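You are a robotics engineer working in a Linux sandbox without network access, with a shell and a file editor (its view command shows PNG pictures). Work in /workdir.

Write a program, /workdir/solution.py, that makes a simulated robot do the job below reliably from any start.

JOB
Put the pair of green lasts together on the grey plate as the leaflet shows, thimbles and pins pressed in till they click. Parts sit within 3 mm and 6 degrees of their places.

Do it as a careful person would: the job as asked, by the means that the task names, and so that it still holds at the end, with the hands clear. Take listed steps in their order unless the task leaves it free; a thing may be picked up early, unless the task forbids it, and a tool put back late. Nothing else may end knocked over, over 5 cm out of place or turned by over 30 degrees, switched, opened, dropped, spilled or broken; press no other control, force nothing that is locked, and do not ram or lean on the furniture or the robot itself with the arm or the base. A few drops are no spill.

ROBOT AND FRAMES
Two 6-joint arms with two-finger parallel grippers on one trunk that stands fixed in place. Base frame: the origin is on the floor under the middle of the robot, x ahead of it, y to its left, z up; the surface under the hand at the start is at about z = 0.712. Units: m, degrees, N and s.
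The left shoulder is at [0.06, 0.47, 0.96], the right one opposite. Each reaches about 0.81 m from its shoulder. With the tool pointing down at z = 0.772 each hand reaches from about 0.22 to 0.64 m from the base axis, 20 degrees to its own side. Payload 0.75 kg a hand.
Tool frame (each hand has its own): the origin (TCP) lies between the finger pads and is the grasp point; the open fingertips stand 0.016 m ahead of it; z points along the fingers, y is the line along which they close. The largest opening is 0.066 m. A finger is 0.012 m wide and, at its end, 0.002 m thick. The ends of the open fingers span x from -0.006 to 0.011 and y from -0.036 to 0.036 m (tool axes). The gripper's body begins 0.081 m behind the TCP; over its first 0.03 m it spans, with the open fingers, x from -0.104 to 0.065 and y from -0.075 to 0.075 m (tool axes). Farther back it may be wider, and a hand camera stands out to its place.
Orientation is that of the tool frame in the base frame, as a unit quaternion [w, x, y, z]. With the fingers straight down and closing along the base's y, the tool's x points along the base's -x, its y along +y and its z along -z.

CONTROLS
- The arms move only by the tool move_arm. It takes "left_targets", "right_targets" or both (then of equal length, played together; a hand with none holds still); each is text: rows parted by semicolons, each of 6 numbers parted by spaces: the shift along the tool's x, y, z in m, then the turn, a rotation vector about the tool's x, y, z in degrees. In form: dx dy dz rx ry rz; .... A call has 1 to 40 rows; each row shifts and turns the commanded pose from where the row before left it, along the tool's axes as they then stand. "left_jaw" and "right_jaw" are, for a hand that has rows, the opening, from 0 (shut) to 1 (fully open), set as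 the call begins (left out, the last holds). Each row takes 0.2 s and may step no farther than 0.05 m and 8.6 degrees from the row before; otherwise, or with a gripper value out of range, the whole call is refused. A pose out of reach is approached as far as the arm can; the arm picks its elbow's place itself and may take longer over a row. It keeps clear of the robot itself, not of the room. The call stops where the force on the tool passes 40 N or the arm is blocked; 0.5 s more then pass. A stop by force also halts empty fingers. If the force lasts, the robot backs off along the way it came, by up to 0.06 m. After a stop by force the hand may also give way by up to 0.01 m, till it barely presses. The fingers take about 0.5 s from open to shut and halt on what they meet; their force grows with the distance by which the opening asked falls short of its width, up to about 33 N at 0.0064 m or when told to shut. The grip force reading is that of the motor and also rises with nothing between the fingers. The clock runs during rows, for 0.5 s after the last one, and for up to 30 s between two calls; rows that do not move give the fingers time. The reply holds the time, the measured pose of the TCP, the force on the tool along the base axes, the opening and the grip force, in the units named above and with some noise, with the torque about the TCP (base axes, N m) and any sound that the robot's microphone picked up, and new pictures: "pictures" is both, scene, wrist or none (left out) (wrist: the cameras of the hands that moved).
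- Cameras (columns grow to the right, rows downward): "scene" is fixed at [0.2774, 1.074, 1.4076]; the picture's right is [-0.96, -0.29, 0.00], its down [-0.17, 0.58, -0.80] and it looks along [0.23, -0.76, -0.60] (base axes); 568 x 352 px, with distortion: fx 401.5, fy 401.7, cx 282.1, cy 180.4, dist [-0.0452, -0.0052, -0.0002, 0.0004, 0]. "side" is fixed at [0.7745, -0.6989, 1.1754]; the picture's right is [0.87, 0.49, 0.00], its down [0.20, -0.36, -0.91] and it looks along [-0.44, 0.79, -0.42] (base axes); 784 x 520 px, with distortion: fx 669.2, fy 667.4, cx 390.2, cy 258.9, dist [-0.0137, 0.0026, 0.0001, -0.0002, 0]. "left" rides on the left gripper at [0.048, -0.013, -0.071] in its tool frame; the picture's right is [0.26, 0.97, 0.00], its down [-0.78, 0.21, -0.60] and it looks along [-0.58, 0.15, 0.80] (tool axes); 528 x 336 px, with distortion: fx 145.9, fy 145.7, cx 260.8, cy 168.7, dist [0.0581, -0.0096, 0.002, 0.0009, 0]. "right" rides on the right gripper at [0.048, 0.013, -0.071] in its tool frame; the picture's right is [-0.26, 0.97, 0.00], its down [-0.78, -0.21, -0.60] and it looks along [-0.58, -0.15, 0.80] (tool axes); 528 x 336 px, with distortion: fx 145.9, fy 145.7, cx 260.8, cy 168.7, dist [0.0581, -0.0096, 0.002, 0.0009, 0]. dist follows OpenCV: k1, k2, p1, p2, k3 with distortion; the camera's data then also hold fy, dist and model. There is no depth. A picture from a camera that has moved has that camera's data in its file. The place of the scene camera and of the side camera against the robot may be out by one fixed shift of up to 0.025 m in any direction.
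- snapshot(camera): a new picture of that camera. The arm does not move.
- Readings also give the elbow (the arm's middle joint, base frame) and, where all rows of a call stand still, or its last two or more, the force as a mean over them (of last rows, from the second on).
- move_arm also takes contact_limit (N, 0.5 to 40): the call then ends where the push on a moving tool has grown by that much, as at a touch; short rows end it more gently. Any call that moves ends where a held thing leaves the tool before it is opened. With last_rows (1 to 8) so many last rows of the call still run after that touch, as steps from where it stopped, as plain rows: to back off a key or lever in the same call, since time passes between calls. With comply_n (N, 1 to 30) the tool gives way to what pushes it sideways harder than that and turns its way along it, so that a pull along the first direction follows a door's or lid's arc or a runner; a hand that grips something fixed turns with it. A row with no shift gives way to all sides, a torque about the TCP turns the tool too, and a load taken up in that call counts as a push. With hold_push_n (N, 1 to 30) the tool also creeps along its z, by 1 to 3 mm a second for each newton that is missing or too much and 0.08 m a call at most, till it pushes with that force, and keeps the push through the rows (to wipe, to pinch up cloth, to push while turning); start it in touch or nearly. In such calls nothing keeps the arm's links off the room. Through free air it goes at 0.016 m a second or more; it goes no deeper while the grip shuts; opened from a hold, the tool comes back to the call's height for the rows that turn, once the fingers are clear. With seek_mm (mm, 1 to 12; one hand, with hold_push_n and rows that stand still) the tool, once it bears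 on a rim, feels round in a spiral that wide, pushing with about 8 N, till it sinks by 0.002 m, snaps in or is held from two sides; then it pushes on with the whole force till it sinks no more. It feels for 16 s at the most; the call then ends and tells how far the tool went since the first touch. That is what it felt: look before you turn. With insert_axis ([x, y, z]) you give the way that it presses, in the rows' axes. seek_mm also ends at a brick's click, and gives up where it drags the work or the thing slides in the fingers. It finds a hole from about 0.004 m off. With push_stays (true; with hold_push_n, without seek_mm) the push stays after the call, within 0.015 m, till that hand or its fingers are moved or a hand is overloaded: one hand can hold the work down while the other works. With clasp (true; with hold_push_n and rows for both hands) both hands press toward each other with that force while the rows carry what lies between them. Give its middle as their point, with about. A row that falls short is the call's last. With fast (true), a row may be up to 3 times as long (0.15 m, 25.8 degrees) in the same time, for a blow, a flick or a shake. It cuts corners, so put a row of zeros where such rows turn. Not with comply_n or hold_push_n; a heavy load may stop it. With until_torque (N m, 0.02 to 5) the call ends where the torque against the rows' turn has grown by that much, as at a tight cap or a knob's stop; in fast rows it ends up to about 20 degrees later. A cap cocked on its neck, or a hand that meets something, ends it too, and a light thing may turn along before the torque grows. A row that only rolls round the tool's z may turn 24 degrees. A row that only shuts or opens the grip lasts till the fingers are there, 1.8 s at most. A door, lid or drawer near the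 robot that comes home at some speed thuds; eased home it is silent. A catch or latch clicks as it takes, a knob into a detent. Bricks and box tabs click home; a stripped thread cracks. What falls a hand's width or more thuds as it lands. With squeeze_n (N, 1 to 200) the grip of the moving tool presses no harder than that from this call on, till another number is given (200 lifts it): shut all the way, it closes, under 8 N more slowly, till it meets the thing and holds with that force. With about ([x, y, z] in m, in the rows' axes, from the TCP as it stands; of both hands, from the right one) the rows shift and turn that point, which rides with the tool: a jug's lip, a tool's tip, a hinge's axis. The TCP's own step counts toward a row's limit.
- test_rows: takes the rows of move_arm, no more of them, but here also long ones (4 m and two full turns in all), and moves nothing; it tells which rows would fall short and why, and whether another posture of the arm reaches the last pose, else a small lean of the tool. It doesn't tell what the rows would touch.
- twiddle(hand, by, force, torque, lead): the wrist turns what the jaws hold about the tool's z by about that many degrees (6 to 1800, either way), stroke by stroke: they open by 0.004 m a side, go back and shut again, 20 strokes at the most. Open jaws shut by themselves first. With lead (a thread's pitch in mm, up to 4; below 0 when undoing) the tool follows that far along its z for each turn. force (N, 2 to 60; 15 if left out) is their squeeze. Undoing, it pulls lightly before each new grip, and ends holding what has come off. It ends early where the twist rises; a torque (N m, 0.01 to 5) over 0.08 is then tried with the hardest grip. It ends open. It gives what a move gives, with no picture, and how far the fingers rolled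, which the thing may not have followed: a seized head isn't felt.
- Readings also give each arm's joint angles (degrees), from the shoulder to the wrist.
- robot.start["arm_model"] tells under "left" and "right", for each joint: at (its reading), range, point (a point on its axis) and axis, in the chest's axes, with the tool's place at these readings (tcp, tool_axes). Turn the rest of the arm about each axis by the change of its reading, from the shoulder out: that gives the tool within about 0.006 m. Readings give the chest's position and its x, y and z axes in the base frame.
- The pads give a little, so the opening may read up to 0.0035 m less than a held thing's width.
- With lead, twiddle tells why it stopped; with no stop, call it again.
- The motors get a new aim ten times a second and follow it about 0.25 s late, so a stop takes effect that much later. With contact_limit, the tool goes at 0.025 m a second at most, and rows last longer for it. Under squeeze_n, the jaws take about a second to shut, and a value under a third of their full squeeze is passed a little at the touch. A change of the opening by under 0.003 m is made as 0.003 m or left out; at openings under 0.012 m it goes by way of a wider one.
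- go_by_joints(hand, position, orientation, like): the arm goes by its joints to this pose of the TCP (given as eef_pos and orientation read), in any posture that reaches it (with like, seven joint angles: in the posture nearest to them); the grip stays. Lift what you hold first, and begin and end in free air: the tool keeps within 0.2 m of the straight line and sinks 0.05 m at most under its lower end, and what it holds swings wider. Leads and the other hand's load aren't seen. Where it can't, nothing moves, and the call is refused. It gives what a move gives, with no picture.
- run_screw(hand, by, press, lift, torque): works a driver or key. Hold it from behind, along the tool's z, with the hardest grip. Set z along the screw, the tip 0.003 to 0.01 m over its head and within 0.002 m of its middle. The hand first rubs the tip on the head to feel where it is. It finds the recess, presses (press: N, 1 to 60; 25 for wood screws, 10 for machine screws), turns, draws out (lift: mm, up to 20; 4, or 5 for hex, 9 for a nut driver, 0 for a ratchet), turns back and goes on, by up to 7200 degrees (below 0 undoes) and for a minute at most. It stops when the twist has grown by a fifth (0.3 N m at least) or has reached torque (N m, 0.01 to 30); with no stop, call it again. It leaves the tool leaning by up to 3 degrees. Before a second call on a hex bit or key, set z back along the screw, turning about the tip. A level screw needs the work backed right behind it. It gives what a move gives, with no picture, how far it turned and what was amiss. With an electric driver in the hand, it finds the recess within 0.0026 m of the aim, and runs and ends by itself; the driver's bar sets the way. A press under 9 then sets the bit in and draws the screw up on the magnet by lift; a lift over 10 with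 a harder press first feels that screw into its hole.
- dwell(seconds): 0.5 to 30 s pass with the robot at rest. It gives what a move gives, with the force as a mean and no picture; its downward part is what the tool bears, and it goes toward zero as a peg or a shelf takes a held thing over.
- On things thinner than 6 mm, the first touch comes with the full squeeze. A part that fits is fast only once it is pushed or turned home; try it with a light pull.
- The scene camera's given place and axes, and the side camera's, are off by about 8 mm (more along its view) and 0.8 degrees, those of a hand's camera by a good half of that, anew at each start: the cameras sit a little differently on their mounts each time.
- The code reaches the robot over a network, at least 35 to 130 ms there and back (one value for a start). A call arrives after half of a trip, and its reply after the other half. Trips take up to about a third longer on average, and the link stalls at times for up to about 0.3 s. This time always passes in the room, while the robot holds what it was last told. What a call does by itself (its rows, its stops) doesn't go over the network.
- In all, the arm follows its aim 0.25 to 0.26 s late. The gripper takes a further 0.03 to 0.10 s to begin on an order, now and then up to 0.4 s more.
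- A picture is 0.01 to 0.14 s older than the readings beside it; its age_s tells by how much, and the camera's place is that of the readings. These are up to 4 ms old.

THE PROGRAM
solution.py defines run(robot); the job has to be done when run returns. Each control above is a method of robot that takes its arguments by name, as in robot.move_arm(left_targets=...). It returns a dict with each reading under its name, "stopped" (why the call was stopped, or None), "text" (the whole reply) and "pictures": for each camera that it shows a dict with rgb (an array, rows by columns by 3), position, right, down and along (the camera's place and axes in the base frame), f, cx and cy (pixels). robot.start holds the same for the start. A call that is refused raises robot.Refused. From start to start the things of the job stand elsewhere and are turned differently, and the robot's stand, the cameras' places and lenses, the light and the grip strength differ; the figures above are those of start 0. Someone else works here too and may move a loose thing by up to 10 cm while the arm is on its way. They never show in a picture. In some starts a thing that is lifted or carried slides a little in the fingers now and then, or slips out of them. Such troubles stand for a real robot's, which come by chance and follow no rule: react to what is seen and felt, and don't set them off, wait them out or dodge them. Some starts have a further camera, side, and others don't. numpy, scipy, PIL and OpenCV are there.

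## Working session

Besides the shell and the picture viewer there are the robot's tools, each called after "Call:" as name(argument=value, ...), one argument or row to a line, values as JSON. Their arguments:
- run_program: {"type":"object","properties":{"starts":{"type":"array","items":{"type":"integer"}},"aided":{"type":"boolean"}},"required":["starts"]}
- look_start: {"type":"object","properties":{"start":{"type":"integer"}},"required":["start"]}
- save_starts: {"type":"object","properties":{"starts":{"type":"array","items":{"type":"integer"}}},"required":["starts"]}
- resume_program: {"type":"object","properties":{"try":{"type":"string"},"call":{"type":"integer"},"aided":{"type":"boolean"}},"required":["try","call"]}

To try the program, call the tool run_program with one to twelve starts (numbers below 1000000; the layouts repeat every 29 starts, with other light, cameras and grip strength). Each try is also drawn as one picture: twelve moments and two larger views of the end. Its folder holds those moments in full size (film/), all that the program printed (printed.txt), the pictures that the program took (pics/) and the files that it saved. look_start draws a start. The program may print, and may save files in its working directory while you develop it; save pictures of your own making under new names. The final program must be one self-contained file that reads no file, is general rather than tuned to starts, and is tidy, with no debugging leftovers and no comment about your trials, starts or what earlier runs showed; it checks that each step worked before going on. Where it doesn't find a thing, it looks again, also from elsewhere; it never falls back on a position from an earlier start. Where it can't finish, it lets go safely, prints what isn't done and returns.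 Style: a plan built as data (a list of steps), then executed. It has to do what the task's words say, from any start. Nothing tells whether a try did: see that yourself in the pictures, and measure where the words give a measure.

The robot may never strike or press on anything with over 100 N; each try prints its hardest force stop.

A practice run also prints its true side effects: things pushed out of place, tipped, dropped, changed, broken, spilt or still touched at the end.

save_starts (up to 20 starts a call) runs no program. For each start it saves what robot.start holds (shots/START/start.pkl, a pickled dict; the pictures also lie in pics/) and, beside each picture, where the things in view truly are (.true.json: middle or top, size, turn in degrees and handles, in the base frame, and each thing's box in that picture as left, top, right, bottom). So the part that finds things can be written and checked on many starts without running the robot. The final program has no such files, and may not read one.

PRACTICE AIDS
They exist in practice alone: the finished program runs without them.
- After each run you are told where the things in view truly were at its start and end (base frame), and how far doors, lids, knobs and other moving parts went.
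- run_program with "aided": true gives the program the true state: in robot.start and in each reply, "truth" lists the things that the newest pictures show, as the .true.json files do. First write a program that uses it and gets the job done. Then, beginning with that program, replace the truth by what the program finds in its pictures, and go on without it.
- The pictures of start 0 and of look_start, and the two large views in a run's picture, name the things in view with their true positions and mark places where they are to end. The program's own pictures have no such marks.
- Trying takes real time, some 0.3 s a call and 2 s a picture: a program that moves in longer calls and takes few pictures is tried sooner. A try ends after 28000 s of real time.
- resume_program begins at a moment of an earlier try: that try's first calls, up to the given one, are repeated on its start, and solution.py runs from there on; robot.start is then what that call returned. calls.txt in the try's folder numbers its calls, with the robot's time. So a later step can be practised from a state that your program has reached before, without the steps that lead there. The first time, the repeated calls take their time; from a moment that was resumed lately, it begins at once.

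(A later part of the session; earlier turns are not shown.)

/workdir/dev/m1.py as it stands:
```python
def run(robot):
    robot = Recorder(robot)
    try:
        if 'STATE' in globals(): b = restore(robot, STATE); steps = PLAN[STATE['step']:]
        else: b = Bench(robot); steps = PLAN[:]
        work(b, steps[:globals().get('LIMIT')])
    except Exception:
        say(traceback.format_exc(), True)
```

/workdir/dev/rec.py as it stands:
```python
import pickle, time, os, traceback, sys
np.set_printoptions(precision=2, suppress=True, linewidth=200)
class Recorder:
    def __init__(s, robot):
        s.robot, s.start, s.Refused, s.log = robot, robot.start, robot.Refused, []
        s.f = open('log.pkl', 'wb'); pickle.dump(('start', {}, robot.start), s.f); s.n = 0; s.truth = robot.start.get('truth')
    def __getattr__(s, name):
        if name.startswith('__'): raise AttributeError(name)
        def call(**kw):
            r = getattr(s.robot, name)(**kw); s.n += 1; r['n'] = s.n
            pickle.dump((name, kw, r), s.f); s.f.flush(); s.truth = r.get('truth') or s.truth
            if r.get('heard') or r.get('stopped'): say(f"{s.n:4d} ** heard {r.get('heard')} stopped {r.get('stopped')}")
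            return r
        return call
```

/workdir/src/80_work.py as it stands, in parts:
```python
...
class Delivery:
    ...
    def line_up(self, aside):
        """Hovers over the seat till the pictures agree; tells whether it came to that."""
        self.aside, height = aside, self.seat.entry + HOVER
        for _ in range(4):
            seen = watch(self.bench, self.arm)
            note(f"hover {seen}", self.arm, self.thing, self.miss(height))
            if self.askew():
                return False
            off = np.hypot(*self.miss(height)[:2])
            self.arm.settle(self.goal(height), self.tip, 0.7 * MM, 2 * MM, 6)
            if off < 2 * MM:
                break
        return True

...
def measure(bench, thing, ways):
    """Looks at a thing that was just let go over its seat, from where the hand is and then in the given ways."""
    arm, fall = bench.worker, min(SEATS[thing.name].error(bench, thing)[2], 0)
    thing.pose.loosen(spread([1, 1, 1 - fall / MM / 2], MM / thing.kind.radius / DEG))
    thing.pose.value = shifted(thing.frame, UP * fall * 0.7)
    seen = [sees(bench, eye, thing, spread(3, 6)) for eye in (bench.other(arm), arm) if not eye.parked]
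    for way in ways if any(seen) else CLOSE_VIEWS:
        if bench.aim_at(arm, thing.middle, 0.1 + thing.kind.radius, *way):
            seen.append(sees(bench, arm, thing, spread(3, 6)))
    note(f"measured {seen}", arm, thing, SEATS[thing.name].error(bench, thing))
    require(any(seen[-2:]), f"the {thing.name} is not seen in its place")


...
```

View /workdir/tmp/g.png

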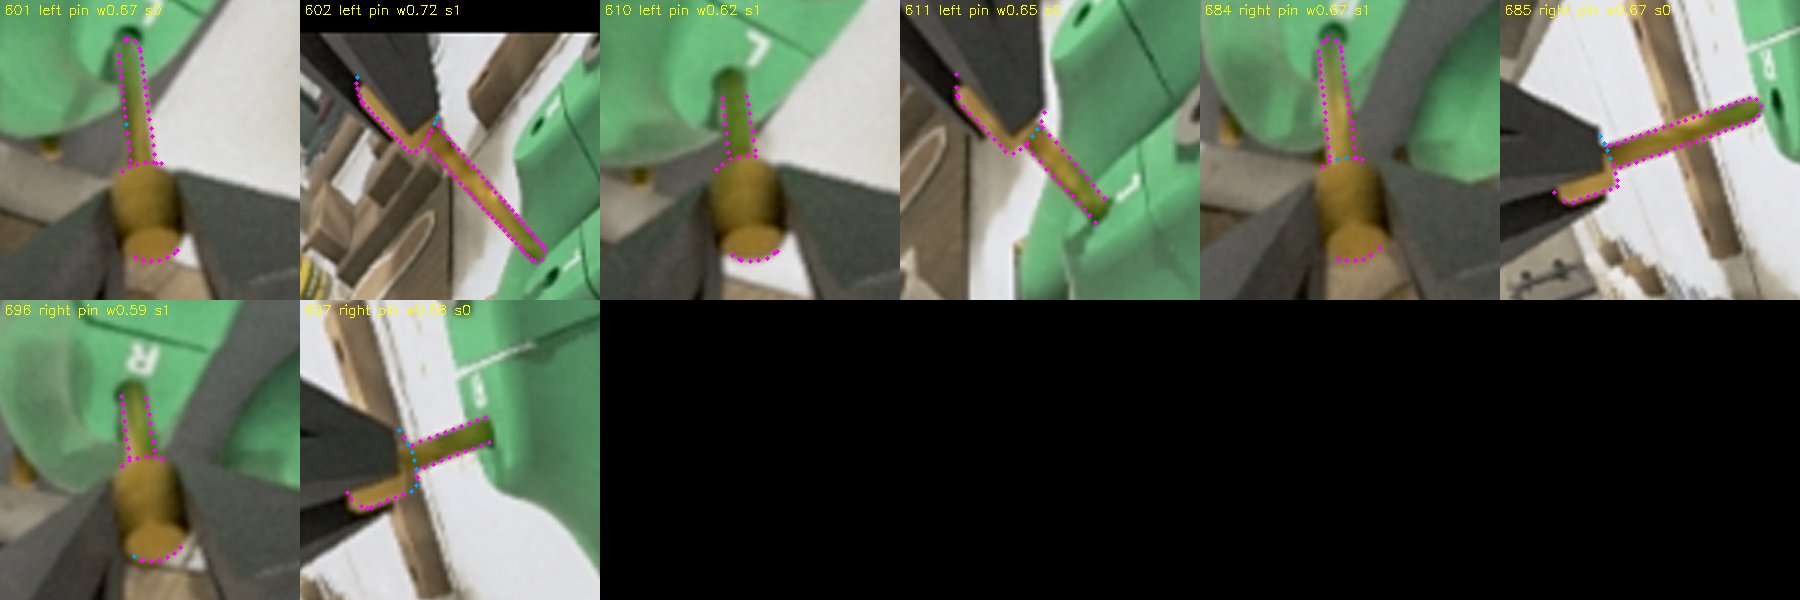

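```bash
cd /workdir && sed -i 's/note(f"measured {seen}"/note(f"measured {np.array(seen, int)}"/; s/note(f"hover {seen}"/note(f"hover {np.array(seen, int)}"/' src/80_work.py && python3 dev/build.py dev/rec.py dev/note.py dev/m1.py
```

```text
2005 lines
```

Call:
run_program(
  starts=[74,75,76,77,78,79,80,81,82,83,84,86],
  aided=true,
)

```text
start 74: the program ran to its end; ended at 1412 s after 779 calls; force stops 0; side effects: none; picture: runs/020_start74/film.png
truly, at the start (base frame, m): heel plate middle [0.5, 0.238, 0.718], turned -6.0 degrees; left last body middle [0.366, 0.111, 0.744], turned -2.0 degrees; left instep block middle [0.311, 0.196, 0.727], turned 77.0 degrees; heel plate middle [0.298, -0.184, 0.718], turned -63.0 degrees; right last body middle [0.417, -0.183, 0.744], turned -4.0 degrees; right instep block middle [0.354, -0.262, 0.727], turned 0.0 degrees; pair tie middle [0.348, 0.27, 0.734], turned 2.0 degrees; steel thimble middle [0.486, -0.42, 0.719], turned -103.0 degrees; brass pin middle [0.387, -0.326, 0.745], turned -88.0 degrees; steel thimble middle [0.466, -0.378, 0.719], turned -122.0 degrees; brass pin middle [0.431, -0.325, 0.745], turned -88.0 degrees; pairing plate middle [0.404, -0.03, 0.727], turned -90.0 degrees; pin rack middle [0.409, -0.325, 0.723], turned -88.0 degrees; sandal upper middle [0.64, -0.12, 0.723], its own corners [[0.588, -0.207, 0.719], [0.715, -0.169, 0.719], [0.715, -0.071, 0.719], [0.573, -0.033, 0.719]], 100% lying open; right insole middle [0.63, -0.28, 0.72], turned 0.0 degrees; tie rest middle [0.348, 0.27, 0.723], turned 2.0 degrees
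truly, at the end (base frame, m): heel plate middle [0.353, 0.012, 0.728], turned 1.0 degrees; left last body middle [0.404, 0.012, 0.756], turned 0.0 degrees; left instep block middle [0.413, 0.013, 0.771], turned 0.0 degrees; heel plate middle [0.353, -0.073, 0.728], turned 0.0 degrees; right last body middle [0.403, -0.073, 0.756], turned -1.0 degrees; right instep block middle [0.412, -0.074, 0.771], turned 0.0 degrees; pair tie middle [0.363, -0.03, 0.788], turned 90.0 degrees; steel thimble middle [0.363, -0.073, 0.774], turned -22.0 degrees; brass pin middle [0.394, -0.073, 0.772], turned 174.0 degrees; steel thimble middle [0.363, 0.013, 0.774], turned -67.0 degrees; brass pin middle [0.394, 0.013, 0.772], turned 176.0 degrees; heel strap middle [0.306, 0.354, 0.765], turned to 0.0 degrees (shut 0.0, open 150.0); heel strap middle [0.306, 0.435, 0.765], turned to 0.0 degrees (shut 0.0, open 150.0); right shoe last middle [0.357, 0.353, 0.748], turned -2.0 degrees; left shoe last middle [0.357, 0.434, 0.748], turned 0.0 degrees; right lasted sandal middle [0.357, 0.351, 0.747], turned -2.0 degrees
truly, parts that move: heel strap turns from 0 (shut) to 150 (open) degrees: 0 at the start, 0 to 0 on the way, 0 at the end; heel strap turns from 0 (shut) to 150 (open) degrees: 0 at the start, 0 to 0 on the way, 0 at the end; heel strap turns from 0 (shut) to 150 (open) degrees: 0 at the start, 0 to 0 on the way, 0 at the end

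start 75: the program ran to its end; ended at 1858 s after 968 calls; force stops 0; side effects: none; picture: runs/020_start75/film.png
truly, at the start (base frame, m): heel plate middle [0.346, 0.215, 0.718], turned -91.0 degrees; left last body middle [0.483, 0.233, 0.743], turned 160.0 degrees; left instep block middle [0.348, 0.334, 0.727], turned 1.0 degrees; heel plate middle [0.379, -0.19, 0.718], turned -74.0 degrees; right last body middle [0.396, -0.084, 0.743], turned -179.0 degrees; right instep block middle [0.387, -0.325, 0.727], turned -89.0 degrees; pair tie middle [0.455, 0.354, 0.734], turned 17.0 degrees; steel thimble middle [0.515, -0.136, 0.719], turned 156.0 degrees; brass pin middle [0.416, -0.251, 0.745], turned -93.0 degrees; steel thimble middle [0.524, -0.066, 0.719], turned -155.0 degrees; brass pin middle [0.46, -0.254, 0.745], turned -93.0 degrees; tie rest middle [0.455, 0.354, 0.723], turned 17.0 degrees; heel strap middle [0.356, 0.454, 0.765], turned to 0.0 degrees (shut 0.0, open 150.0); right shoe last middle [0.407, 0.453, 0.748], turned -2.0 degrees; pin rack middle [0.438, -0.253, 0.723], turned -93.0 degrees; pairing plate middle [0.454, 0.07, 0.727], turned -90.0 degrees
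truly, at the end (base frame, m): heel plate middle [0.403, 0.112, 0.728], turned -1.0 degrees; left last body middle [0.453, 0.111, 0.756], turned -1.0 degrees; left instep block middle [0.462, 0.112, 0.771], turned -1.0 degrees; heel plate middle [0.403, 0.026, 0.728], turned 0.0 degrees; right last body middle [0.453, 0.027, 0.756], turned 0.0 degrees; right instep block middle [0.463, 0.026, 0.771], turned 0.0 degrees; pair tie middle [0.413, 0.069, 0.788], turned -90.0 degrees; steel thimble middle [0.413, 0.026, 0.774], turned -144.0 degrees; brass pin middle [0.444, 0.112, 0.773], turned 26.0 degrees; steel thimble middle [0.413, 0.113, 0.774], turned -137.0 degrees; brass pin middle [0.444, 0.026, 0.772], turned 31.0 degrees; heel strap middle [0.356, 0.454, 0.765], turned to 0.0 degrees (shut 0.0, open 150.0); right shoe last middle [0.407, 0.453, 0.748], turned -2.0 degrees; heel strap middle [0.356, 0.535, 0.765], turned to 0.0 degrees (shut 0.0, open 150.0); right lasted sandal middle [0.407, 0.451, 0.747], turned -2.0 degrees; tie rest middle [0.455, 0.354, 0.723], turned 17.0 degrees
truly, parts that move: heel strap turns from 0 (shut) to 150 (open) degrees: 0 at the start, 0 to 0 on the way, 0 at the end; heel strap turns from 0 (shut) to 150 (open) degrees: 0 at the start, 0 to 0 on the way, 0 at the end; heel strap turns from 0 (shut) to 150 (open) degrees: 0 at the start, 0 to 0 on the way, 0 at the end; heel strap turns from 0 (shut) to 150 (open) degrees: 0 at the start, 0 to 0 on the way, 0 at the end
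To tuck the left heel plate: the left arm was stopped: stopped in row 4 (left hand): the held thing left the tool; the commanded pose is now the measured one

start 76: the program ran to its end; ended at 1810 s after 909 calls; force stops 0; side effects: none; picture: runs/020_start76/film.png
truly, at the start (base frame, m): heel plate middle [0.51, 0.161, 0.718], turned 27.0 degrees; left last body middle [0.465, 0.08, 0.744], turned -1.0 degrees; left instep block middle [0.423, 0.161, 0.727], turned 5.0 degrees; heel plate middle [0.546, -0.319, 0.718], turned 34.0 degrees; right last body middle [0.475, -0.225, 0.744], turned 2.0 degrees; right instep block middle [0.424, -0.31, 0.727], turned 22.0 degrees; pair tie middle [0.488, 0.224, 0.734], turned 4.0 degrees; steel thimble middle [0.341, -0.358, 0.719], turned -91.0 degrees; brass pin middle [0.432, -0.375, 0.745], turned -90.0 degrees; steel thimble middle [0.573, -0.448, 0.719], turned 180.0 degrees; brass pin middle [0.476, -0.375, 0.745], turned -90.0 degrees; pairing plate middle [0.454, -0.08, 0.727], turned -90.0 degrees; heel strap middle [0.356, 0.304, 0.765], turned to 0.0 degrees (shut 0.0, open 150.0); tie rest middle [0.488, 0.224, 0.723], turned 4.0 degrees; right shoe last middle [0.407, 0.303, 0.748], turned -2.0 degrees; right lasted sandal middle [0.407, 0.301, 0.747], turned -2.0 degrees
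truly, at the end (base frame, m): heel plate middle [0.403, -0.037, 0.728], turned 2.0 degrees; left last body middle [0.453, -0.036, 0.756], turned 2.0 degrees; left instep block middle [0.507, 0.019, 0.737], turned -13.0 degrees; heel plate middle [0.404, -0.123, 0.728], turned -1.0 degrees; right last body middle [0.455, -0.122, 0.756], turned -1.0 degrees; right instep block middle [0.424, -0.31, 0.727], turned 22.0 degrees; pair tie middle [0.488, 0.224, 0.734], turned 4.0 degrees; steel thimble middle [0.413, -0.037, 0.774], turned 30.0 degrees; brass pin middle [0.44, -0.375, 0.745], turned -91.0 degrees; steel thimble middle [0.414, -0.122, 0.774], turned 167.0 degrees; brass pin middle [0.484, -0.375, 0.745], turned -91.0 degrees; heel strap middle [0.356, 0.385, 0.765], turned to 0.0 degrees (shut 0.0, open 150.0); heel strap middle [0.356, 0.304, 0.765], turned to 0.0 degrees (shut 0.0, open 150.0); heel strap middle [0.349, 0.491, 0.765], turned to 0.0 degrees (shut 0.0, open 150.0); left shoe last middle [0.407, 0.384, 0.748], turned 0.0 degrees; right shoe last middle [0.407, 0.303, 0.748], turned -2.0 degrees
truly, parts that move: heel strap turns from 0 (shut) to 150 (open) degrees: 0 at the start, 0 to 0 on the way, 0 at the end; heel strap turns from 0 (shut) to 150 (open) degrees: 0 at the start, 0 to 0 on the way, 0 at the end; heel strap turns from 0 (shut) to 150 (open) degrees: 0 at the start, 0 to 0 on the way, 0 at the end; heel strap turns from 0 (shut) to 150 (open) degrees: 0 at the start, 0 to 0 on the way, 0 at the end
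To fit the left thimble: the left thimble does not go in
To fit the left block: the right arm was stopped: stopped in row 4 (right hand): the held thing left the tool; the commanded pose is now the measured one
To fit the left block: the left block is not in sight
To fit the left block: the left block is not in sight
To fit the left block: the left block is not in sight
To fit the left block: there is no way to move the left block
To fit the left block: there is no way to move the left block
To fit the left block: there is no way to move the left block
To fit the left block: there is no way to move the left block
Not done: fit the left block
Not done: fit the right block
Not done: fit the left pin
Not done: press the left pin
Not done: fit the right pin
Not done: press the right pin
Not done: fit the tie

start 77: the program ran to its end; ended at 1364 s after 746 calls; force stops 0; side effects: none; picture: runs/020_start77/film.png
truly, at the start (base frame, m): heel plate middle [0.372, 0.283, 0.718], turned -16.0 degrees; left last body middle [0.259, 0.213, 0.743], turned 180.0 degrees; left instep block middle [0.266, 0.294, 0.727], turned 4.0 degrees; heel plate middle [0.213, -0.294, 0.718], turned -66.0 degrees; right last body middle [0.323, -0.075, 0.744], turned -2.0 degrees; right instep block middle [0.212, -0.161, 0.727], turned 17.0 degrees; pair tie middle [0.271, 0.381, 0.734], turned 1.0 degrees; steel thimble middle [0.349, -0.323, 0.719], turned 113.0 degrees; brass pin middle [0.282, -0.225, 0.745], turned -90.0 degrees; steel thimble middle [0.378, -0.27, 0.719], turned -158.0 degrees; brass pin middle [0.326, -0.225, 0.745], turned -90.0 degrees; right shoe last middle [0.536, 0.231, 0.749], turned 3.0 degrees; tie rest middle [0.271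, 0.381, 0.723], turned 1.0 degrees; right shoe last middle [0.257, 0.453, 0.748], turned -2.0 degrees; leaflet middle [0.568, 0.575, 0.845], turned -62.0 degrees; right lasted sandal middle [0.257, 0.451, 0.747], turned -2.0 degrees
truly, at the end (base frame, m): heel plate middle [0.254, 0.112, 0.728], turned 1.0 degrees; left last body middle [0.305, 0.111, 0.756], turned 1.0 degrees; left instep block middle [0.314, 0.113, 0.771], turned 1.0 degrees; heel plate middle [0.253, 0.026, 0.728], turned 1.0 degrees; right last body middle [0.304, 0.026, 0.756], turned 0.0 degrees; right instep block middle [0.212, -0.161, 0.727], turned 17.0 degrees; pair tie middle [0.271, 0.381, 0.734], turned 1.0 degrees; steel thimble middle [0.264, 0.026, 0.774], turned -8.0 degrees; brass pin middle [0.282, -0.225, 0.745], turned -90.0 degrees; steel thimble middle [0.264, 0.111, 0.774], turned -57.0 degrees; brass pin middle [0.326, -0.225, 0.745], turned -90.0 degrees; heel strap middle [0.206, 0.454, 0.765], turned to 0.0 degrees (shut 0.0, open 150.0); right shoe last middle [0.257, 0.453, 0.748], turned -2.0 degrees; tie rest middle [0.271, 0.381, 0.723], turned 1.0 degrees; right lasted sandal middle [0.257, 0.451, 0.747], turned -2.0 degrees; heel strap middle [0.206, 0.535, 0.765], turned to 0.0 degrees (shut 0.0, open 150.0)
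truly, parts that move: heel strap turns from 0 (shut) to 150 (open) degrees: 0 at the start, 0 to 0 on the way, 0 at the end; heel strap turns from 0 (shut) to 150 (open) degrees: 0 at the start, 0 to 0 on the way, 0 at the end; heel strap turns from 0 (shut) to 150 (open) degrees: 0 at the start, 0 to 0 on the way, 0 at the end
To fit the right block: there is no way to move the right block
To fit the right block: there is no way to move the right block
To fit the right block: there is no way to move the right block
To fit the right block: there is no way to move the right block
To fit the right block: there is no way to move the right block
To fit the right block: there is no way to move the right block
To fit the right block: there is no way to move the right block
To fit the right block: there is no way to move the right block
To fit the right block: there is no way to move the right block
Not done: fit the right block
Not done: fit the left pin
Not done: press the left pin
Not done: fit the right pin
Not done: press the right pin
Not done: fit the tie

start 78: the program ran to its end; ended at 2098 s after 765 calls; force stops 0; side effects: none; picture: runs/020_start78/film.png
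truly, at the start (base frame, m): heel plate middle [0.363, 0.25, 0.718], turned -24.0 degrees; left last body middle [0.452, 0.163, 0.744], turned 2.0 degrees; left instep block middle [0.468, 0.25, 0.727], turned -172.0 degrees; heel plate middle [0.398, -0.366, 0.718], turned 73.0 degrees; right last body middle [0.439, -0.123, 0.744], turned 4.0 degrees; right instep block middle [0.447, -0.203, 0.727], turned -7.0 degrees; pair tie middle [0.466, 0.322, 0.734], turned 7.0 degrees; steel thimble middle [0.323, -0.127, 0.719], turned -150.0 degrees; brass pin middle [0.437, -0.269, 0.745], turned -92.0 degrees; steel thimble middle [0.553, -0.107, 0.719], turned 80.0 degrees; brass pin middle [0.48, -0.271, 0.745], turned -92.0 degrees; pairing plate middle [0.454, 0.02, 0.727], turned -90.0 degrees; pin rack middle [0.459, -0.27, 0.723], turned -92.0 degrees; heel strap middle [0.356, 0.404, 0.765], turned to 0.0 degrees (shut 0.0, open 150.0); tie rest middle [0.466, 0.322, 0.723], turned 7.0 degrees; right shoe last middle [0.407, 0.403, 0.748], turned -2.0 degrees
truly, at the end (base frame, m): heel plate middle [0.42, -0.04, 0.73], turned 50.0 degrees; left last body middle [0.452, 0.163, 0.744], turned 2.0 degrees; left instep block middle [0.468, 0.25, 0.727], turned -172.0 degrees; heel plate middle [0.403, 0.064, 0.728], turned -2.0 degrees; right last body middle [0.439, -0.123, 0.744], turned 4.0 degrees; right instep block middle [0.447, -0.203, 0.727], turned -7.0 degrees; pair tie middle [0.466, 0.322, 0.734], turned 7.0 degrees; steel thimble middle [0.323, -0.127, 0.719], turned -150.0 degrees; brass pin middle [0.437, -0.269, 0.745], turned -92.0 degrees; steel thimble middle [0.553, -0.107, 0.719], turned 80.0 degrees; brass pin middle [0.48,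 -0.271, 0.745], turned -92.0 degrees; heel strap middle [0.356, 0.404, 0.765], turned to 0.0 degrees (shut 0.0, open 150.0); heel strap middle [0.356, 0.485, 0.765], turned to 0.0 degrees (shut 0.0, open 150.0); right shoe last middle [0.407, 0.403, 0.748], turned -2.0 degrees; right lasted sandal middle [0.407, 0.401, 0.747], turned -2.0 degrees; left shoe last middle [0.407, 0.484, 0.748], turned 0.0 degrees
truly, parts that move: heel strap turns from 0 (shut) to 150 (open) degrees: 0 at the start, 0 to 0 on the way, 0 at the end; heel strap turns from 0 (shut) to 150 (open) degrees: 0 at the start, 0 to 0 on the way, 0 at the end; heel strap turns from 0 (shut) to 150 (open) degrees: 0 at the start, 0 to 0 on the way, 0 at the end
To tuck the left heel plate: the left arm was stopped: stopped in row 3 (left hand): the held thing left the tool; the commanded pose is now the measured one
To tuck the right heel plate: the right heel plate is not where it was
To tuck the right heel plate: the right heel plate is not in sight
To tuck the right heel plate: the right heel plate is not in sight
To tuck the right heel plate: the right heel plate is not in sight
To tuck the right heel plate: the right heel plate is not in sight
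To tuck the right heel plate: the right heel plate is not in sight
To tuck the right heel plate: the right heel plate is not in sight
Not done: tuck the right heel plate
Not done: fit the left body
Not done: fit the right body
Not done: fit the left thimble
Not done: press the left thimble
Not done: fit the right thimble
Not done: press the right thimble
Not done: fit the left block
Not done: fit the right block
Not done: fit the left pin
Not done: press the left pin
Not done: fit the right pin
Not done: press the right pin
Not done: fit the tie

start 79: the program ran to its end; ended at 1648 s after 902 calls; force stops 0; side effects: none; picture: runs/020_start79/film.png
truly, at the start (base frame, m): heel plate middle [0.486, 0.253, 0.718], turned -92.0 degrees; left last body middle [0.401, 0.164, 0.743], turned 175.0 degrees; left instep block middle [0.292, 0.26, 0.727], turned 68.0 degrees; heel plate middle [0.31, -0.345, 0.718], turned -65.0 degrees; right last body middle [0.448, -0.164, 0.744], turned -35.0 degrees; right instep block middle [0.281, -0.201, 0.727], turned -88.0 degrees; pair tie middle [0.495, 0.319, 0.734], turned 6.0 degrees; steel thimble middle [0.303, -0.405, 0.719], turned -100.0 degrees; brass pin middle [0.397, -0.274, 0.745], turned -85.0 degrees; steel thimble middle [0.521, -0.342, 0.719], turned -83.0 degrees; brass pin middle [0.441, -0.271, 0.745], turned -85.0 degrees; pin rack middle [0.419, -0.273, 0.723], turned -85.0 degrees; pairing plate middle [0.404, 0.02, 0.727], turned -90.0 degrees; heel strap middle [0.306, 0.404, 0.765], turned to 0.0 degrees (shut 0.0, open 150.0); right insole middle [0.63, -0.23, 0.72], turned 0.0 degrees; right shoe last middle [0.357, 0.403, 0.748], turned -2.0 degrees
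truly, at the end (base frame, m): heel plate middle [0.353, 0.062, 0.728], turned 0.0 degrees; left last body middle [0.403, 0.061, 0.756], turned 0.0 degrees; left instep block middle [0.412, 0.062, 0.771], turned 0.0 degrees; heel plate middle [0.353, -0.023, 0.728], turned 0.0 degrees; right last body middle [0.403, -0.023, 0.756], turned 0.0 degrees; right instep block middle [0.413, -0.023, 0.771], turned 0.0 degrees; pair tie middle [0.363, 0.019, 0.788], turned -90.0 degrees; steel thimble middle [0.363, -0.024, 0.774], turned -90.0 degrees; brass pin middle [0.394, -0.024, 0.772], turned 75.0 degrees; steel thimble middle [0.363, 0.062, 0.774], turned -79.0 degrees; brass pin middle [0.394, 0.062, 0.772], turned 73.0 degrees; heel strap middle [0.306, 0.404, 0.765], turned to 0.0 degrees (shut 0.0, open 150.0); heel strap middle [0.306, 0.485, 0.765], turned to 0.0 degrees (shut 0.0, open 150.0); right shoe last middle [0.357, 0.403, 0.748], turned -2.0 degrees; right lasted sandal middle [0.357, 0.401, 0.747], turned -2.0 degrees; left shoe last middle [0.357, 0.484, 0.748], turned 0.0 degrees
truly, parts that move: heel strap turns from 0 (shut) to 150 (open) degrees: 0 at the start, 0 to 0 on the way, 0 at the end; heel strap turns from 0 (shut) to 150 (open) degrees: 0 at the start, 0 to 0 on the way, 0 at the end; heel strap turns from 0 (shut) to 150 (open) degrees: 0 at the start, 0 to 0 on the way, 0 at the end

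start 80: the program ran to its end; ended at 1317 s after 746 calls; force stops 0; side effects: none; picture: runs/020_start80/film.png
truly, at the start (base frame, m): heel plate middle [0.446, 0.148, 0.718], turned 67.0 degrees; left last body middle [0.431, 0.067, 0.744], turned 3.0 degrees; left instep block middle [0.362, 0.158, 0.727], turned -1.0 degrees; heel plate middle [0.291, -0.272, 0.718], turned -81.0 degrees; right last body middle [0.426, -0.23, 0.744], turned 6.0 degrees; right instep block middle [0.406, -0.314, 0.727], turned 10.0 degrees; pair tie middle [0.395, 0.219, 0.734], turned -8.0 degrees; steel thimble middle [0.428, -0.43, 0.719], turned 134.0 degrees; brass pin middle [0.382, -0.375, 0.745], turned -90.0 degrees; steel thimble middle [0.324, -0.451, 0.719], turned 147.0 degrees; brass pin middle [0.426, -0.375, 0.745], turned -90.0 degrees; pairing plate middle [0.404, -0.08, 0.727], turned -90.0 degrees; pin rack middle [0.404, -0.375, 0.723], turned -90.0 degrees; tie rest middle [0.395, 0.219, 0.723], turned -8.0 degrees; heel strap middle [0.306, 0.304, 0.765], turned to 0.0 degrees (shut 0.0, open 150.0); right shoe last middle [0.357, 0.303, 0.748], turned -2.0 degrees
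truly, at the end (base frame, m): heel plate middle [0.353, -0.037, 0.728], turned 2.0 degrees; left last body middle [0.403, -0.036, 0.755], turned 2.0 degrees; left instep block middle [0.412, -0.035, 0.771], turned 1.0 degrees; heel plate middle [0.353, -0.123, 0.728], turned -2.0 degrees; right last body middle [0.403, -0.124, 0.755], turned -2.0 degrees; right instep block middle [0.412, -0.125, 0.771], turned -3.0 degrees; pair tie middle [0.362, -0.08, 0.788], turned 90.0 degrees; steel thimble middle [0.362, -0.037, 0.774], turned -111.0 degrees; brass pin middle [0.393, -0.125, 0.772], turned 56.0 degrees; steel thimble middle [0.362, -0.124, 0.774], turned -19.0 degrees; brass pin middle [0.393, -0.036, 0.772], turned 61.0 degrees; heel strap middle [0.306, 0.385, 0.765], turned to 0.0 degrees (shut 0.0, open 150.0); heel strap middle [0.306, 0.304, 0.765], turned to 0.0 degrees (shut 0.0, open 150.0); heel strap middle [0.299, 0.491, 0.765], turned to 0.0 degrees (shut 0.0, open 150.0); left shoe last middle [0.357, 0.384, 0.748], turned 0.0 degrees; right shoe last middle [0.357, 0.303, 0.748], turned -2.0 degrees
truly, parts that move: heel strap turns from 0 (shut) to 150 (open) degrees: 0 at the start, 0 to 0 on the way, 0 at the end; heel strap turns from 0 (shut) to 150 (open) degrees: 0 at the start, 0 to 0 on the way, 0 at the end; heel strap turns from 0 (shut) to 150 (open) degrees: 0 at the start, 0 to 0 on the way, 0 at the end; heel strap turns from 0 (shut) to 150 (open) degrees: 0 at the start, 0 to 0 on the way, 0 at the end

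start 81: the program ran to its end; ended at 1619 s after 898 calls; force stops 0; side effects: none; picture: runs/020_start81/film.png
truly, at the start (base frame, m): heel plate middle [0.292, 0.196, 0.718], turned 180.0 degrees; left last body middle [0.428, 0.215, 0.744], turned -1.0 degrees; left instep block middle [0.321, 0.297, 0.727], turned 166.0 degrees; heel plate middle [0.294, -0.07, 0.718], turned -59.0 degrees; right last body middle [0.434, -0.093, 0.744], turned 4.0 degrees; right instep block middle [0.492, -0.314, 0.727], turned 4.0 degrees; pair tie middle [0.362, 0.361, 0.734], turned 4.0 degrees; steel thimble middle [0.327, -0.157, 0.719], turned -149.0 degrees; brass pin middle [0.382, -0.215, 0.745], turned -100.0 degrees; steel thimble middle [0.497, -0.16, 0.719], turned -79.0 degrees; brass pin middle [0.425, -0.223, 0.745], turned -100.0 degrees; tie rest middle [0.362, 0.361, 0.723], turned 4.0 degrees; pairing plate middle [0.404, 0.07, 0.727], turned -90.0 degrees; heel strap middle [0.306, 0.454, 0.765], turned to 0.0 degrees (shut 0.0, open 150.0); pin rack middle [0.403, -0.219, 0.723], turned -100.0 degrees; right shoe last middle [0.357, 0.453, 0.748], turned -2.0 degrees
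truly, at the end (base frame, m): heel plate middle [0.353, 0.113, 0.728], turned 0.0 degrees; left last body middle [0.403, 0.111, 0.755], turned 0.0 degrees; left instep block middle [0.412, 0.112, 0.771], turned 1.0 degrees; heel plate middle [0.353, 0.027, 0.728], turned 0.0 degrees; right last body middle [0.403, 0.027, 0.756], turned 0.0 degrees; right instep block middle [0.412, 0.026, 0.771], turned 1.0 degrees; pair tie middle [0.363, 0.069, 0.788], turned -90.0 degrees; steel thimble middle [0.363, 0.112, 0.774], turned -163.0 degrees; brass pin middle [0.394, 0.112, 0.772], turned 44.0 degrees; steel thimble middle [0.362, 0.026, 0.774], turned -117.0 degrees; brass pin middle [0.393, 0.026, 0.772], turned 163.0 degrees; heel strap middle [0.306, 0.454, 0.765], turned to 0.0 degrees (shut 0.0, open 150.0); right shoe last middle [0.357, 0.453, 0.748], turned -2.0 degrees; tie rest middle [0.362, 0.361, 0.723], turned 4.0 degrees; heel strap middle [0.306, 0.535, 0.765], turned to 0.0 degrees (shut 0.0, open 150.0); right lasted sandal middle [0.357, 0.451, 0.747], turned -2.0 degrees
truly, parts that move: heel strap turns from 0 (shut) to 150 (open) degrees: 0 at the start, 0 to 0 on the way, 0 at the end; heel strap turns from 0 (shut) to 150 (open) degrees: 0 at the start, 0 to 0 on the way, 0 at the end; heel strap turns from 0 (shut) to 150 (open) degrees: 0 at the start, 0 to 0 on the way, 0 at the end

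start 82: the program ran to its end; ended at 1571 s after 868 calls; force stops 0; side effects: none; picture: runs/020_start82/film.png
truly, at the start (base frame, m): heel plate middle [0.367, 0.288, 0.718], turned 72.0 degrees; left last body middle [0.403, 0.218, 0.743], turned -179.0 degrees; left instep block middle [0.267, 0.249, 0.727], turned -171.0 degrees; heel plate middle [0.303, -0.307, 0.718], turned -63.0 degrees; right last body middle [0.295, -0.07, 0.743], turned -178.0 degrees; right instep block middle [0.449, -0.096, 0.727], turned -87.0 degrees; pair tie middle [0.322, 0.349, 0.734], turned 12.0 degrees; steel thimble middle [0.301, -0.14, 0.719], turned 133.0 degrees; brass pin middle [0.339, -0.224, 0.745], turned -95.0 degrees; steel thimble middle [0.471, 0.021, 0.719], turned -179.0 degrees; brass pin middle [0.382, -0.228, 0.745], turned -95.0 degrees; pairing plate middle [0.354, 0.07, 0.727], turned -90.0 degrees; pin rack middle [0.36, -0.226, 0.723], turned -95.0 degrees; tie rest middle [0.322, 0.349, 0.723], turned 12.0 degrees; heel strap middle [0.256, 0.454, 0.765], turned to 0.0 degrees (shut 0.0, open 150.0); right shoe last middle [0.307, 0.453, 0.748], turned -2.0 degrees
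truly, at the end (base frame, m): heel plate middle [0.303, 0.114, 0.728], turned 0.0 degrees; left last body middle [0.353, 0.112, 0.756], turned 0.0 degrees; left instep block middle [0.362, 0.113, 0.771], turned 0.0 degrees; heel plate middle [0.303, 0.026, 0.728], turned 1.0 degrees; right last body middle [0.353, 0.028, 0.756], turned 1.0 degrees; right instep block middle [0.362, 0.027, 0.771], turned 1.0 degrees; pair tie middle [0.313, 0.069, 0.788], turned -90.0 degrees; steel thimble middle [0.313, 0.113, 0.774], turned -99.0 degrees; brass pin middle [0.344, 0.113, 0.772], turned 47.0 degrees; steel thimble middle [0.313, 0.026, 0.774], turned 61.0 degrees; brass pin middle [0.344, 0.027, 0.772], turned 64.0 degrees; heel strap middle [0.256, 0.454, 0.765], turned to 0.0 degrees (shut 0.0, open 150.0); right shoe last middle [0.307, 0.453, 0.748], turned -2.0 degrees; tie rest middle [0.321, 0.35, 0.723], turned 12.0 degrees; heel strap middle [0.256, 0.535, 0.765], turned to 0.0 degrees (shut 0.0, open 150.0); right lasted sandal middle [0.307, 0.451, 0.747], turned -2.0 degrees
truly, parts that move: heel strap turns from 0 (shut) to 150 (open) degrees: 0 at the start, 0 to 0 on the way, 0 at the end; heel strap turns from 0 (shut) to 150 (open) degrees: 0 at the start, 0 to 0 on the way, 0 at the end; heel strap turns from 0 (shut) to 150 (open) degrees: 0 at the start, 0 to 0 on the way, 0 at the end

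start 83: the program ran to its end; ended at 979 s after 433 calls; force stops 0; side effects: none; picture: runs/020_start83/film.png
truly, at the start (base frame, m): heel plate middle [0.549, 0.303, 0.718], turned -92.0 degrees; left last body middle [0.488, 0.224, 0.744], turned -9.0 degrees; left instep block middle [0.346, 0.298, 0.727], turned 63.0 degrees; heel plate middle [0.336, -0.174, 0.718], turned 48.0 degrees; right last body middle [0.448, -0.076, 0.744], turned 7.0 degrees; right instep block middle [0.555, -0.302, 0.727], turned -2.0 degrees; pair tie middle [0.539, 0.36, 0.734], turned 3.0 degrees; steel thimble middle [0.328, -0.038, 0.719], turned -113.0 degrees; brass pin middle [0.454, -0.217, 0.745], turned -75.0 degrees; steel thimble middle [0.555, -0.113, 0.719], turned 146.0 degrees; brass pin middle [0.497, -0.206, 0.745], turned -75.0 degrees; pin rack middle [0.475, -0.211, 0.723], turned -75.0 degrees; pairing plate middle [0.454, 0.07, 0.727], turned -90.0 degrees; heel strap middle [0.356, 0.454, 0.765], turned to 0.0 degrees (shut 0.0, open 150.0); right shoe last middle [0.407, 0.453, 0.748], turned -2.0 degrees; tie rest middle [0.539, 0.36, 0.723], turned 3.0 degrees
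truly, at the end (base frame, m): heel plate middle [0.404, 0.111, 0.729], turned 1.0 degrees; left last body middle [0.455, 0.111, 0.757], turned 1.0 degrees; left instep block middle [0.346, 0.298, 0.727], turned 63.0 degrees; heel plate middle [0.404, 0.026, 0.728], turned 1.0 degrees; right last body middle [0.455, 0.028, 0.756], turned 0.0 degrees; right instep block middle [0.555, -0.302, 0.727], turned -2.0 degrees; pair tie middle [0.539, 0.36, 0.734], turned 3.0 degrees; steel thimble middle [0.415, 0.113, 0.775], turned -164.0 degrees; brass pin middle [0.454, -0.217, 0.745], turned -75.0 degrees; steel thimble middle [0.555, -0.113, 0.719], turned 146.0 degrees; brass pin middle [0.497, -0.206, 0.745], turned -75.0 degrees; heel strap middle [0.356, 0.454, 0.765], turned to 0.0 degrees (shut 0.0, open 150.0); right shoe last middle [0.407, 0.453, 0.748], turned -2.0 degrees; heel strap middle [0.356, 0.535, 0.765], turned to 0.0 degrees (shut 0.0, open 150.0); right lasted sandal middle [0.407, 0.451, 0.747], turned -2.0 degrees; left shoe last middle [0.407, 0.534, 0.748], turned 0.0 degrees
truly, parts that move: heel strap turns from 0 (shut) to 150 (open) degrees: 0 at the start, 0 to 0 on the way, 0 at the end; heel strap turns from 0 (shut) to 150 (open) degrees: 0 at the start, 0 to 0 on the way, 0 at the end; heel strap turns from 0 (shut) to 150 (open) degrees: 0 at the start, 0 to 0 on the way, 0 at the end; heel strap turns from 0 (shut) to 150 (open) degrees: 0 at the start, 0 to 0 on the way, 0 at the end
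To fit the right thimble: there is no way to move the right thimble
To fit the right thimble: there is no way to move the right thimble
To fit the right thimble: there is no way to move the right thimble
To fit the right thimble: there is no way to move the right thimble
To fit the right thimble: there is no way to move the right thimble
To fit the right thimble: there is no way to move the right thimble
To fit the right thimble: there is no way to move the right thimble
To fit the right thimble: there is no way to move the right thimble
To fit the right thimble: there is no way to move the right thimble
Not done: fit the right thimble
Not done: press the right thimble
Not done: fit the left block
Not done: fit the right block
Not done: fit the left pin
Not done: press the left pin
Not done: fit the right pin
Not done: press the right pin
Not done: fit the tie

start 84: the program ran to its end; ended at 1293 s after 626 calls; force stops 0; side effects: none; picture: runs/020_start84/film.png
truly, at the start (base frame, m): heel plate middle [0.603, 0.13, 0.718], turned 95.0 degrees; left last body middle [0.48, 0.066, 0.744], turned 5.0 degrees; left instep block middle [0.509, 0.153, 0.727], turned 15.0 degrees; heel plate middle [0.372, -0.157, 0.718], turned 46.0 degrees; right last body middle [0.48, -0.267, 0.744], turned -14.0 degrees; right instep block middle [0.568, -0.506, 0.727], turned -176.0 degrees; pair tie middle [0.529, 0.223, 0.734], turned -9.0 degrees; steel thimble middle [0.603, -0.251, 0.719], turned -131.0 degrees; brass pin middle [0.468, -0.361, 0.745], turned -98.0 degrees; steel thimble middle [0.497, -0.449, 0.719], turned -87.0 degrees; brass pin middle [0.511, -0.367, 0.745], turned -98.0 degrees; pin rack middle [0.489, -0.364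, 0.723], turned -98.0 degrees; pairing plate middle [0.504, -0.08, 0.727], turned -90.0 degrees; heel strap middle [0.406, 0.304, 0.765], turned to 0.0 degrees (shut 0.0, open 150.0); tie rest middle [0.529, 0.223, 0.723], turned -9.0 degrees; right shoe last middle [0.457, 0.303, 0.748], turned -2.0 degrees
truly, at the end (base frame, m): heel plate middle [0.453, -0.037, 0.728], turned -1.0 degrees; left last body middle [0.504, -0.04, 0.756], turned -2.0 degrees; left instep block middle [0.413, 0.038, 0.727], turned 175.0 degrees; heel plate middle [0.454, -0.122, 0.728], turned -1.0 degrees; right last body middle [0.505, -0.121, 0.756], turned -1.0 degrees; right instep block middle [0.568, -0.506, 0.727], turned -176.0 degrees; pair tie middle [0.529, 0.223, 0.734], turned -9.0 degrees; steel thimble middle [0.463, -0.038, 0.774], turned -148.0 degrees; brass pin middle [0.468, -0.361, 0.745], turned -98.0 degrees; steel thimble middle [0.465, -0.122, 0.774], turned -139.0 degrees; brass pin middle [0.511, -0.367, 0.745], turned -98.0 degrees; heel strap middle [0.406, 0.385, 0.765], turned to 0.0 degrees (shut 0.0, open 150.0); heel strap middle [0.406, 0.304, 0.765], turned to 0.0 degrees (shut 0.0, open 150.0); heel strap middle [0.399, 0.49, 0.765], turned to 0.0 degrees (shut 0.0, open 150.0); left shoe last middle [0.457, 0.384, 0.748], turned 0.0 degrees; right shoe last middle [0.457, 0.303, 0.748], turned -2.0 degrees
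truly, parts that move: heel strap turns from 0 (shut) to 150 (open) degrees: 0 at the start, 0 to 0 on the way, 0 at the end; heel strap turns from 0 (shut) to 150 (open) degrees: 0 at the start, 0 to 0 on the way, 0 at the end; heel strap turns from 0 (shut) to 150 (open) degrees: 0 at the start, 0 to 0 on the way, 0 at the end; heel strap turns from 0 (shut) to 150 (open) degrees: 0 at the start, 0 to 0 on the way, 0 at the end
To fit the left block: the fingers have missed the left block
To fit the left block: there is no way to move the left block
To fit the left block: there is no way to move the left block
To fit the left block: there is no way to move the left block
To fit the left block: there is no way to move the left block
To fit the left block: there is no way to move the left block
To fit the left block: there is no way to move the left block
To fit the left block: there is no way to move the left block
Not done: fit the left block
Not done: fit the right block
Not done: fit the left pin
Not done: press the left pin
Not done: fit the right pin
Not done: press the right pin
Not done: fit the tie

start 86: the program ran to its end; ended at 1719 s after 798 calls; force stops 0; side effects: none; picture: runs/020_start86/film.png
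truly, at the start (base frame, m): heel plate middle [0.598, 0.285, 0.718], turned -134.0 degrees; left last body middle [0.543, 0.179, 0.743], turned 180.0 degrees; left instep block middle [0.373, 0.252, 0.727], turned 80.0 degrees; heel plate middle [0.6, -0.349, 0.718], turned 44.0 degrees; right last body middle [0.523, -0.127, 0.743], turned -3.0 degrees; right instep block middle [0.437, -0.204, 0.727], turned 173.0 degrees; pair tie middle [0.503, 0.3, 0.734], turned 30.0 degrees; steel thimble middle [0.458, -0.36, 0.719], turned -113.0 degrees; brass pin middle [0.468, -0.281, 0.745], turned -86.0 degrees; steel thimble middle [0.537, -0.35, 0.719], turned -174.0 degrees; brass pin middle [0.512, -0.278, 0.745], turned -86.0 degrees; pairing plate middle [0.504, 0.02, 0.727], turned -90.0 degrees; pin rack middle [0.49, -0.28, 0.723], turned -86.0 degrees; tie rest middle [0.503, 0.3, 0.723], turned 30.0 degrees; heel strap middle [0.406, 0.404, 0.765], turned to 0.0 degrees (shut 0.0, open 150.0); right shoe last middle [0.457, 0.403, 0.748], turned -2.0 degrees
truly, at the end (base frame, m): left last body middle [0.504, 0.061, 0.755], turned 0.0 degrees; left instep block middle [0.514, 0.062, 0.771], turned -1.0 degrees; heel plate middle [0.454, -0.023, 0.728], turned 0.0 degrees; right last body middle [0.504, -0.022, 0.756], turned -1.0 degrees; right instep block middle [0.531, -0.02, 0.771], turned -11.0 degrees; pair tie middle [0.503, 0.3, 0.734], turned 30.0 degrees; steel thimble middle [0.464, -0.022, 0.774], turned -147.0 degrees; brass pin middle [0.468, -0.281, 0.745], turned -86.0 degrees; steel thimble middle [0.464, 0.062, 0.774], turned -128.0 degrees; brass pin middle [0.512, -0.278, 0.745], turned -86.0 degrees; heel strap middle [0.406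, 0.404, 0.765], turned to 0.0 degrees (shut 0.0, open 150.0); heel strap middle [0.406, 0.485, 0.765], turned to 0.0 degrees (shut 0.0, open 150.0); right shoe last middle [0.457, 0.403, 0.748], turned -2.0 degrees; left shoe last middle [0.457, 0.484, 0.748], turned 0.0 degrees; right lasted sandal middle [0.457, 0.401, 0.747], turned -2.0 degrees; heel strap middle [0.399, 0.59, 0.765], turned to 0.0 degrees (shut 0.0, open 150.0)
truly, parts that move: heel strap turns from 0 (shut) to 150 (open) degrees: 0 at the start, 0 to 0 on the way, 0 at the end; heel strap turns from 0 (shut) to 150 (open) degrees: 0 at the start, 0 to 0 on the way, 0 at the end; heel strap turns from 0 (shut) to 150 (open) degrees: 0 at the start, 0 to 0 on the way, 0 at the end; heel strap turns from 0 (shut) to 150 (open) degrees: 0 at the start, 0 to 0 on the way, 0 at the end
To fit the left thimble: the left thimble is not where it was
To fit the right block: the right block has left the fingers
While recovering: the right arm was stopped: stopped in row 4 (right hand): the held thing left the tool; the commanded pose is now the measured one
To fit the right block: the right arm was stopped: stopped in row 4 (right hand): the held thing left the tool; the commanded pose is now the measured one
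To fit the right block: the right block is not in sight
To fit the right block: the right block is not in sight
To fit the right block: the right block is not in sight
To fit the right block: the right block is not in sight
To fit the right block: the right block is not in sight
To fit the right block: the right block is not in sight
To fit the right block: the right block is not in sight
Not done: fit the right block
Not done: fit the left pin
Not done: press the left pin
Not done: fit the right pin
Not done: press the right pin
Not done: fit the tie
```

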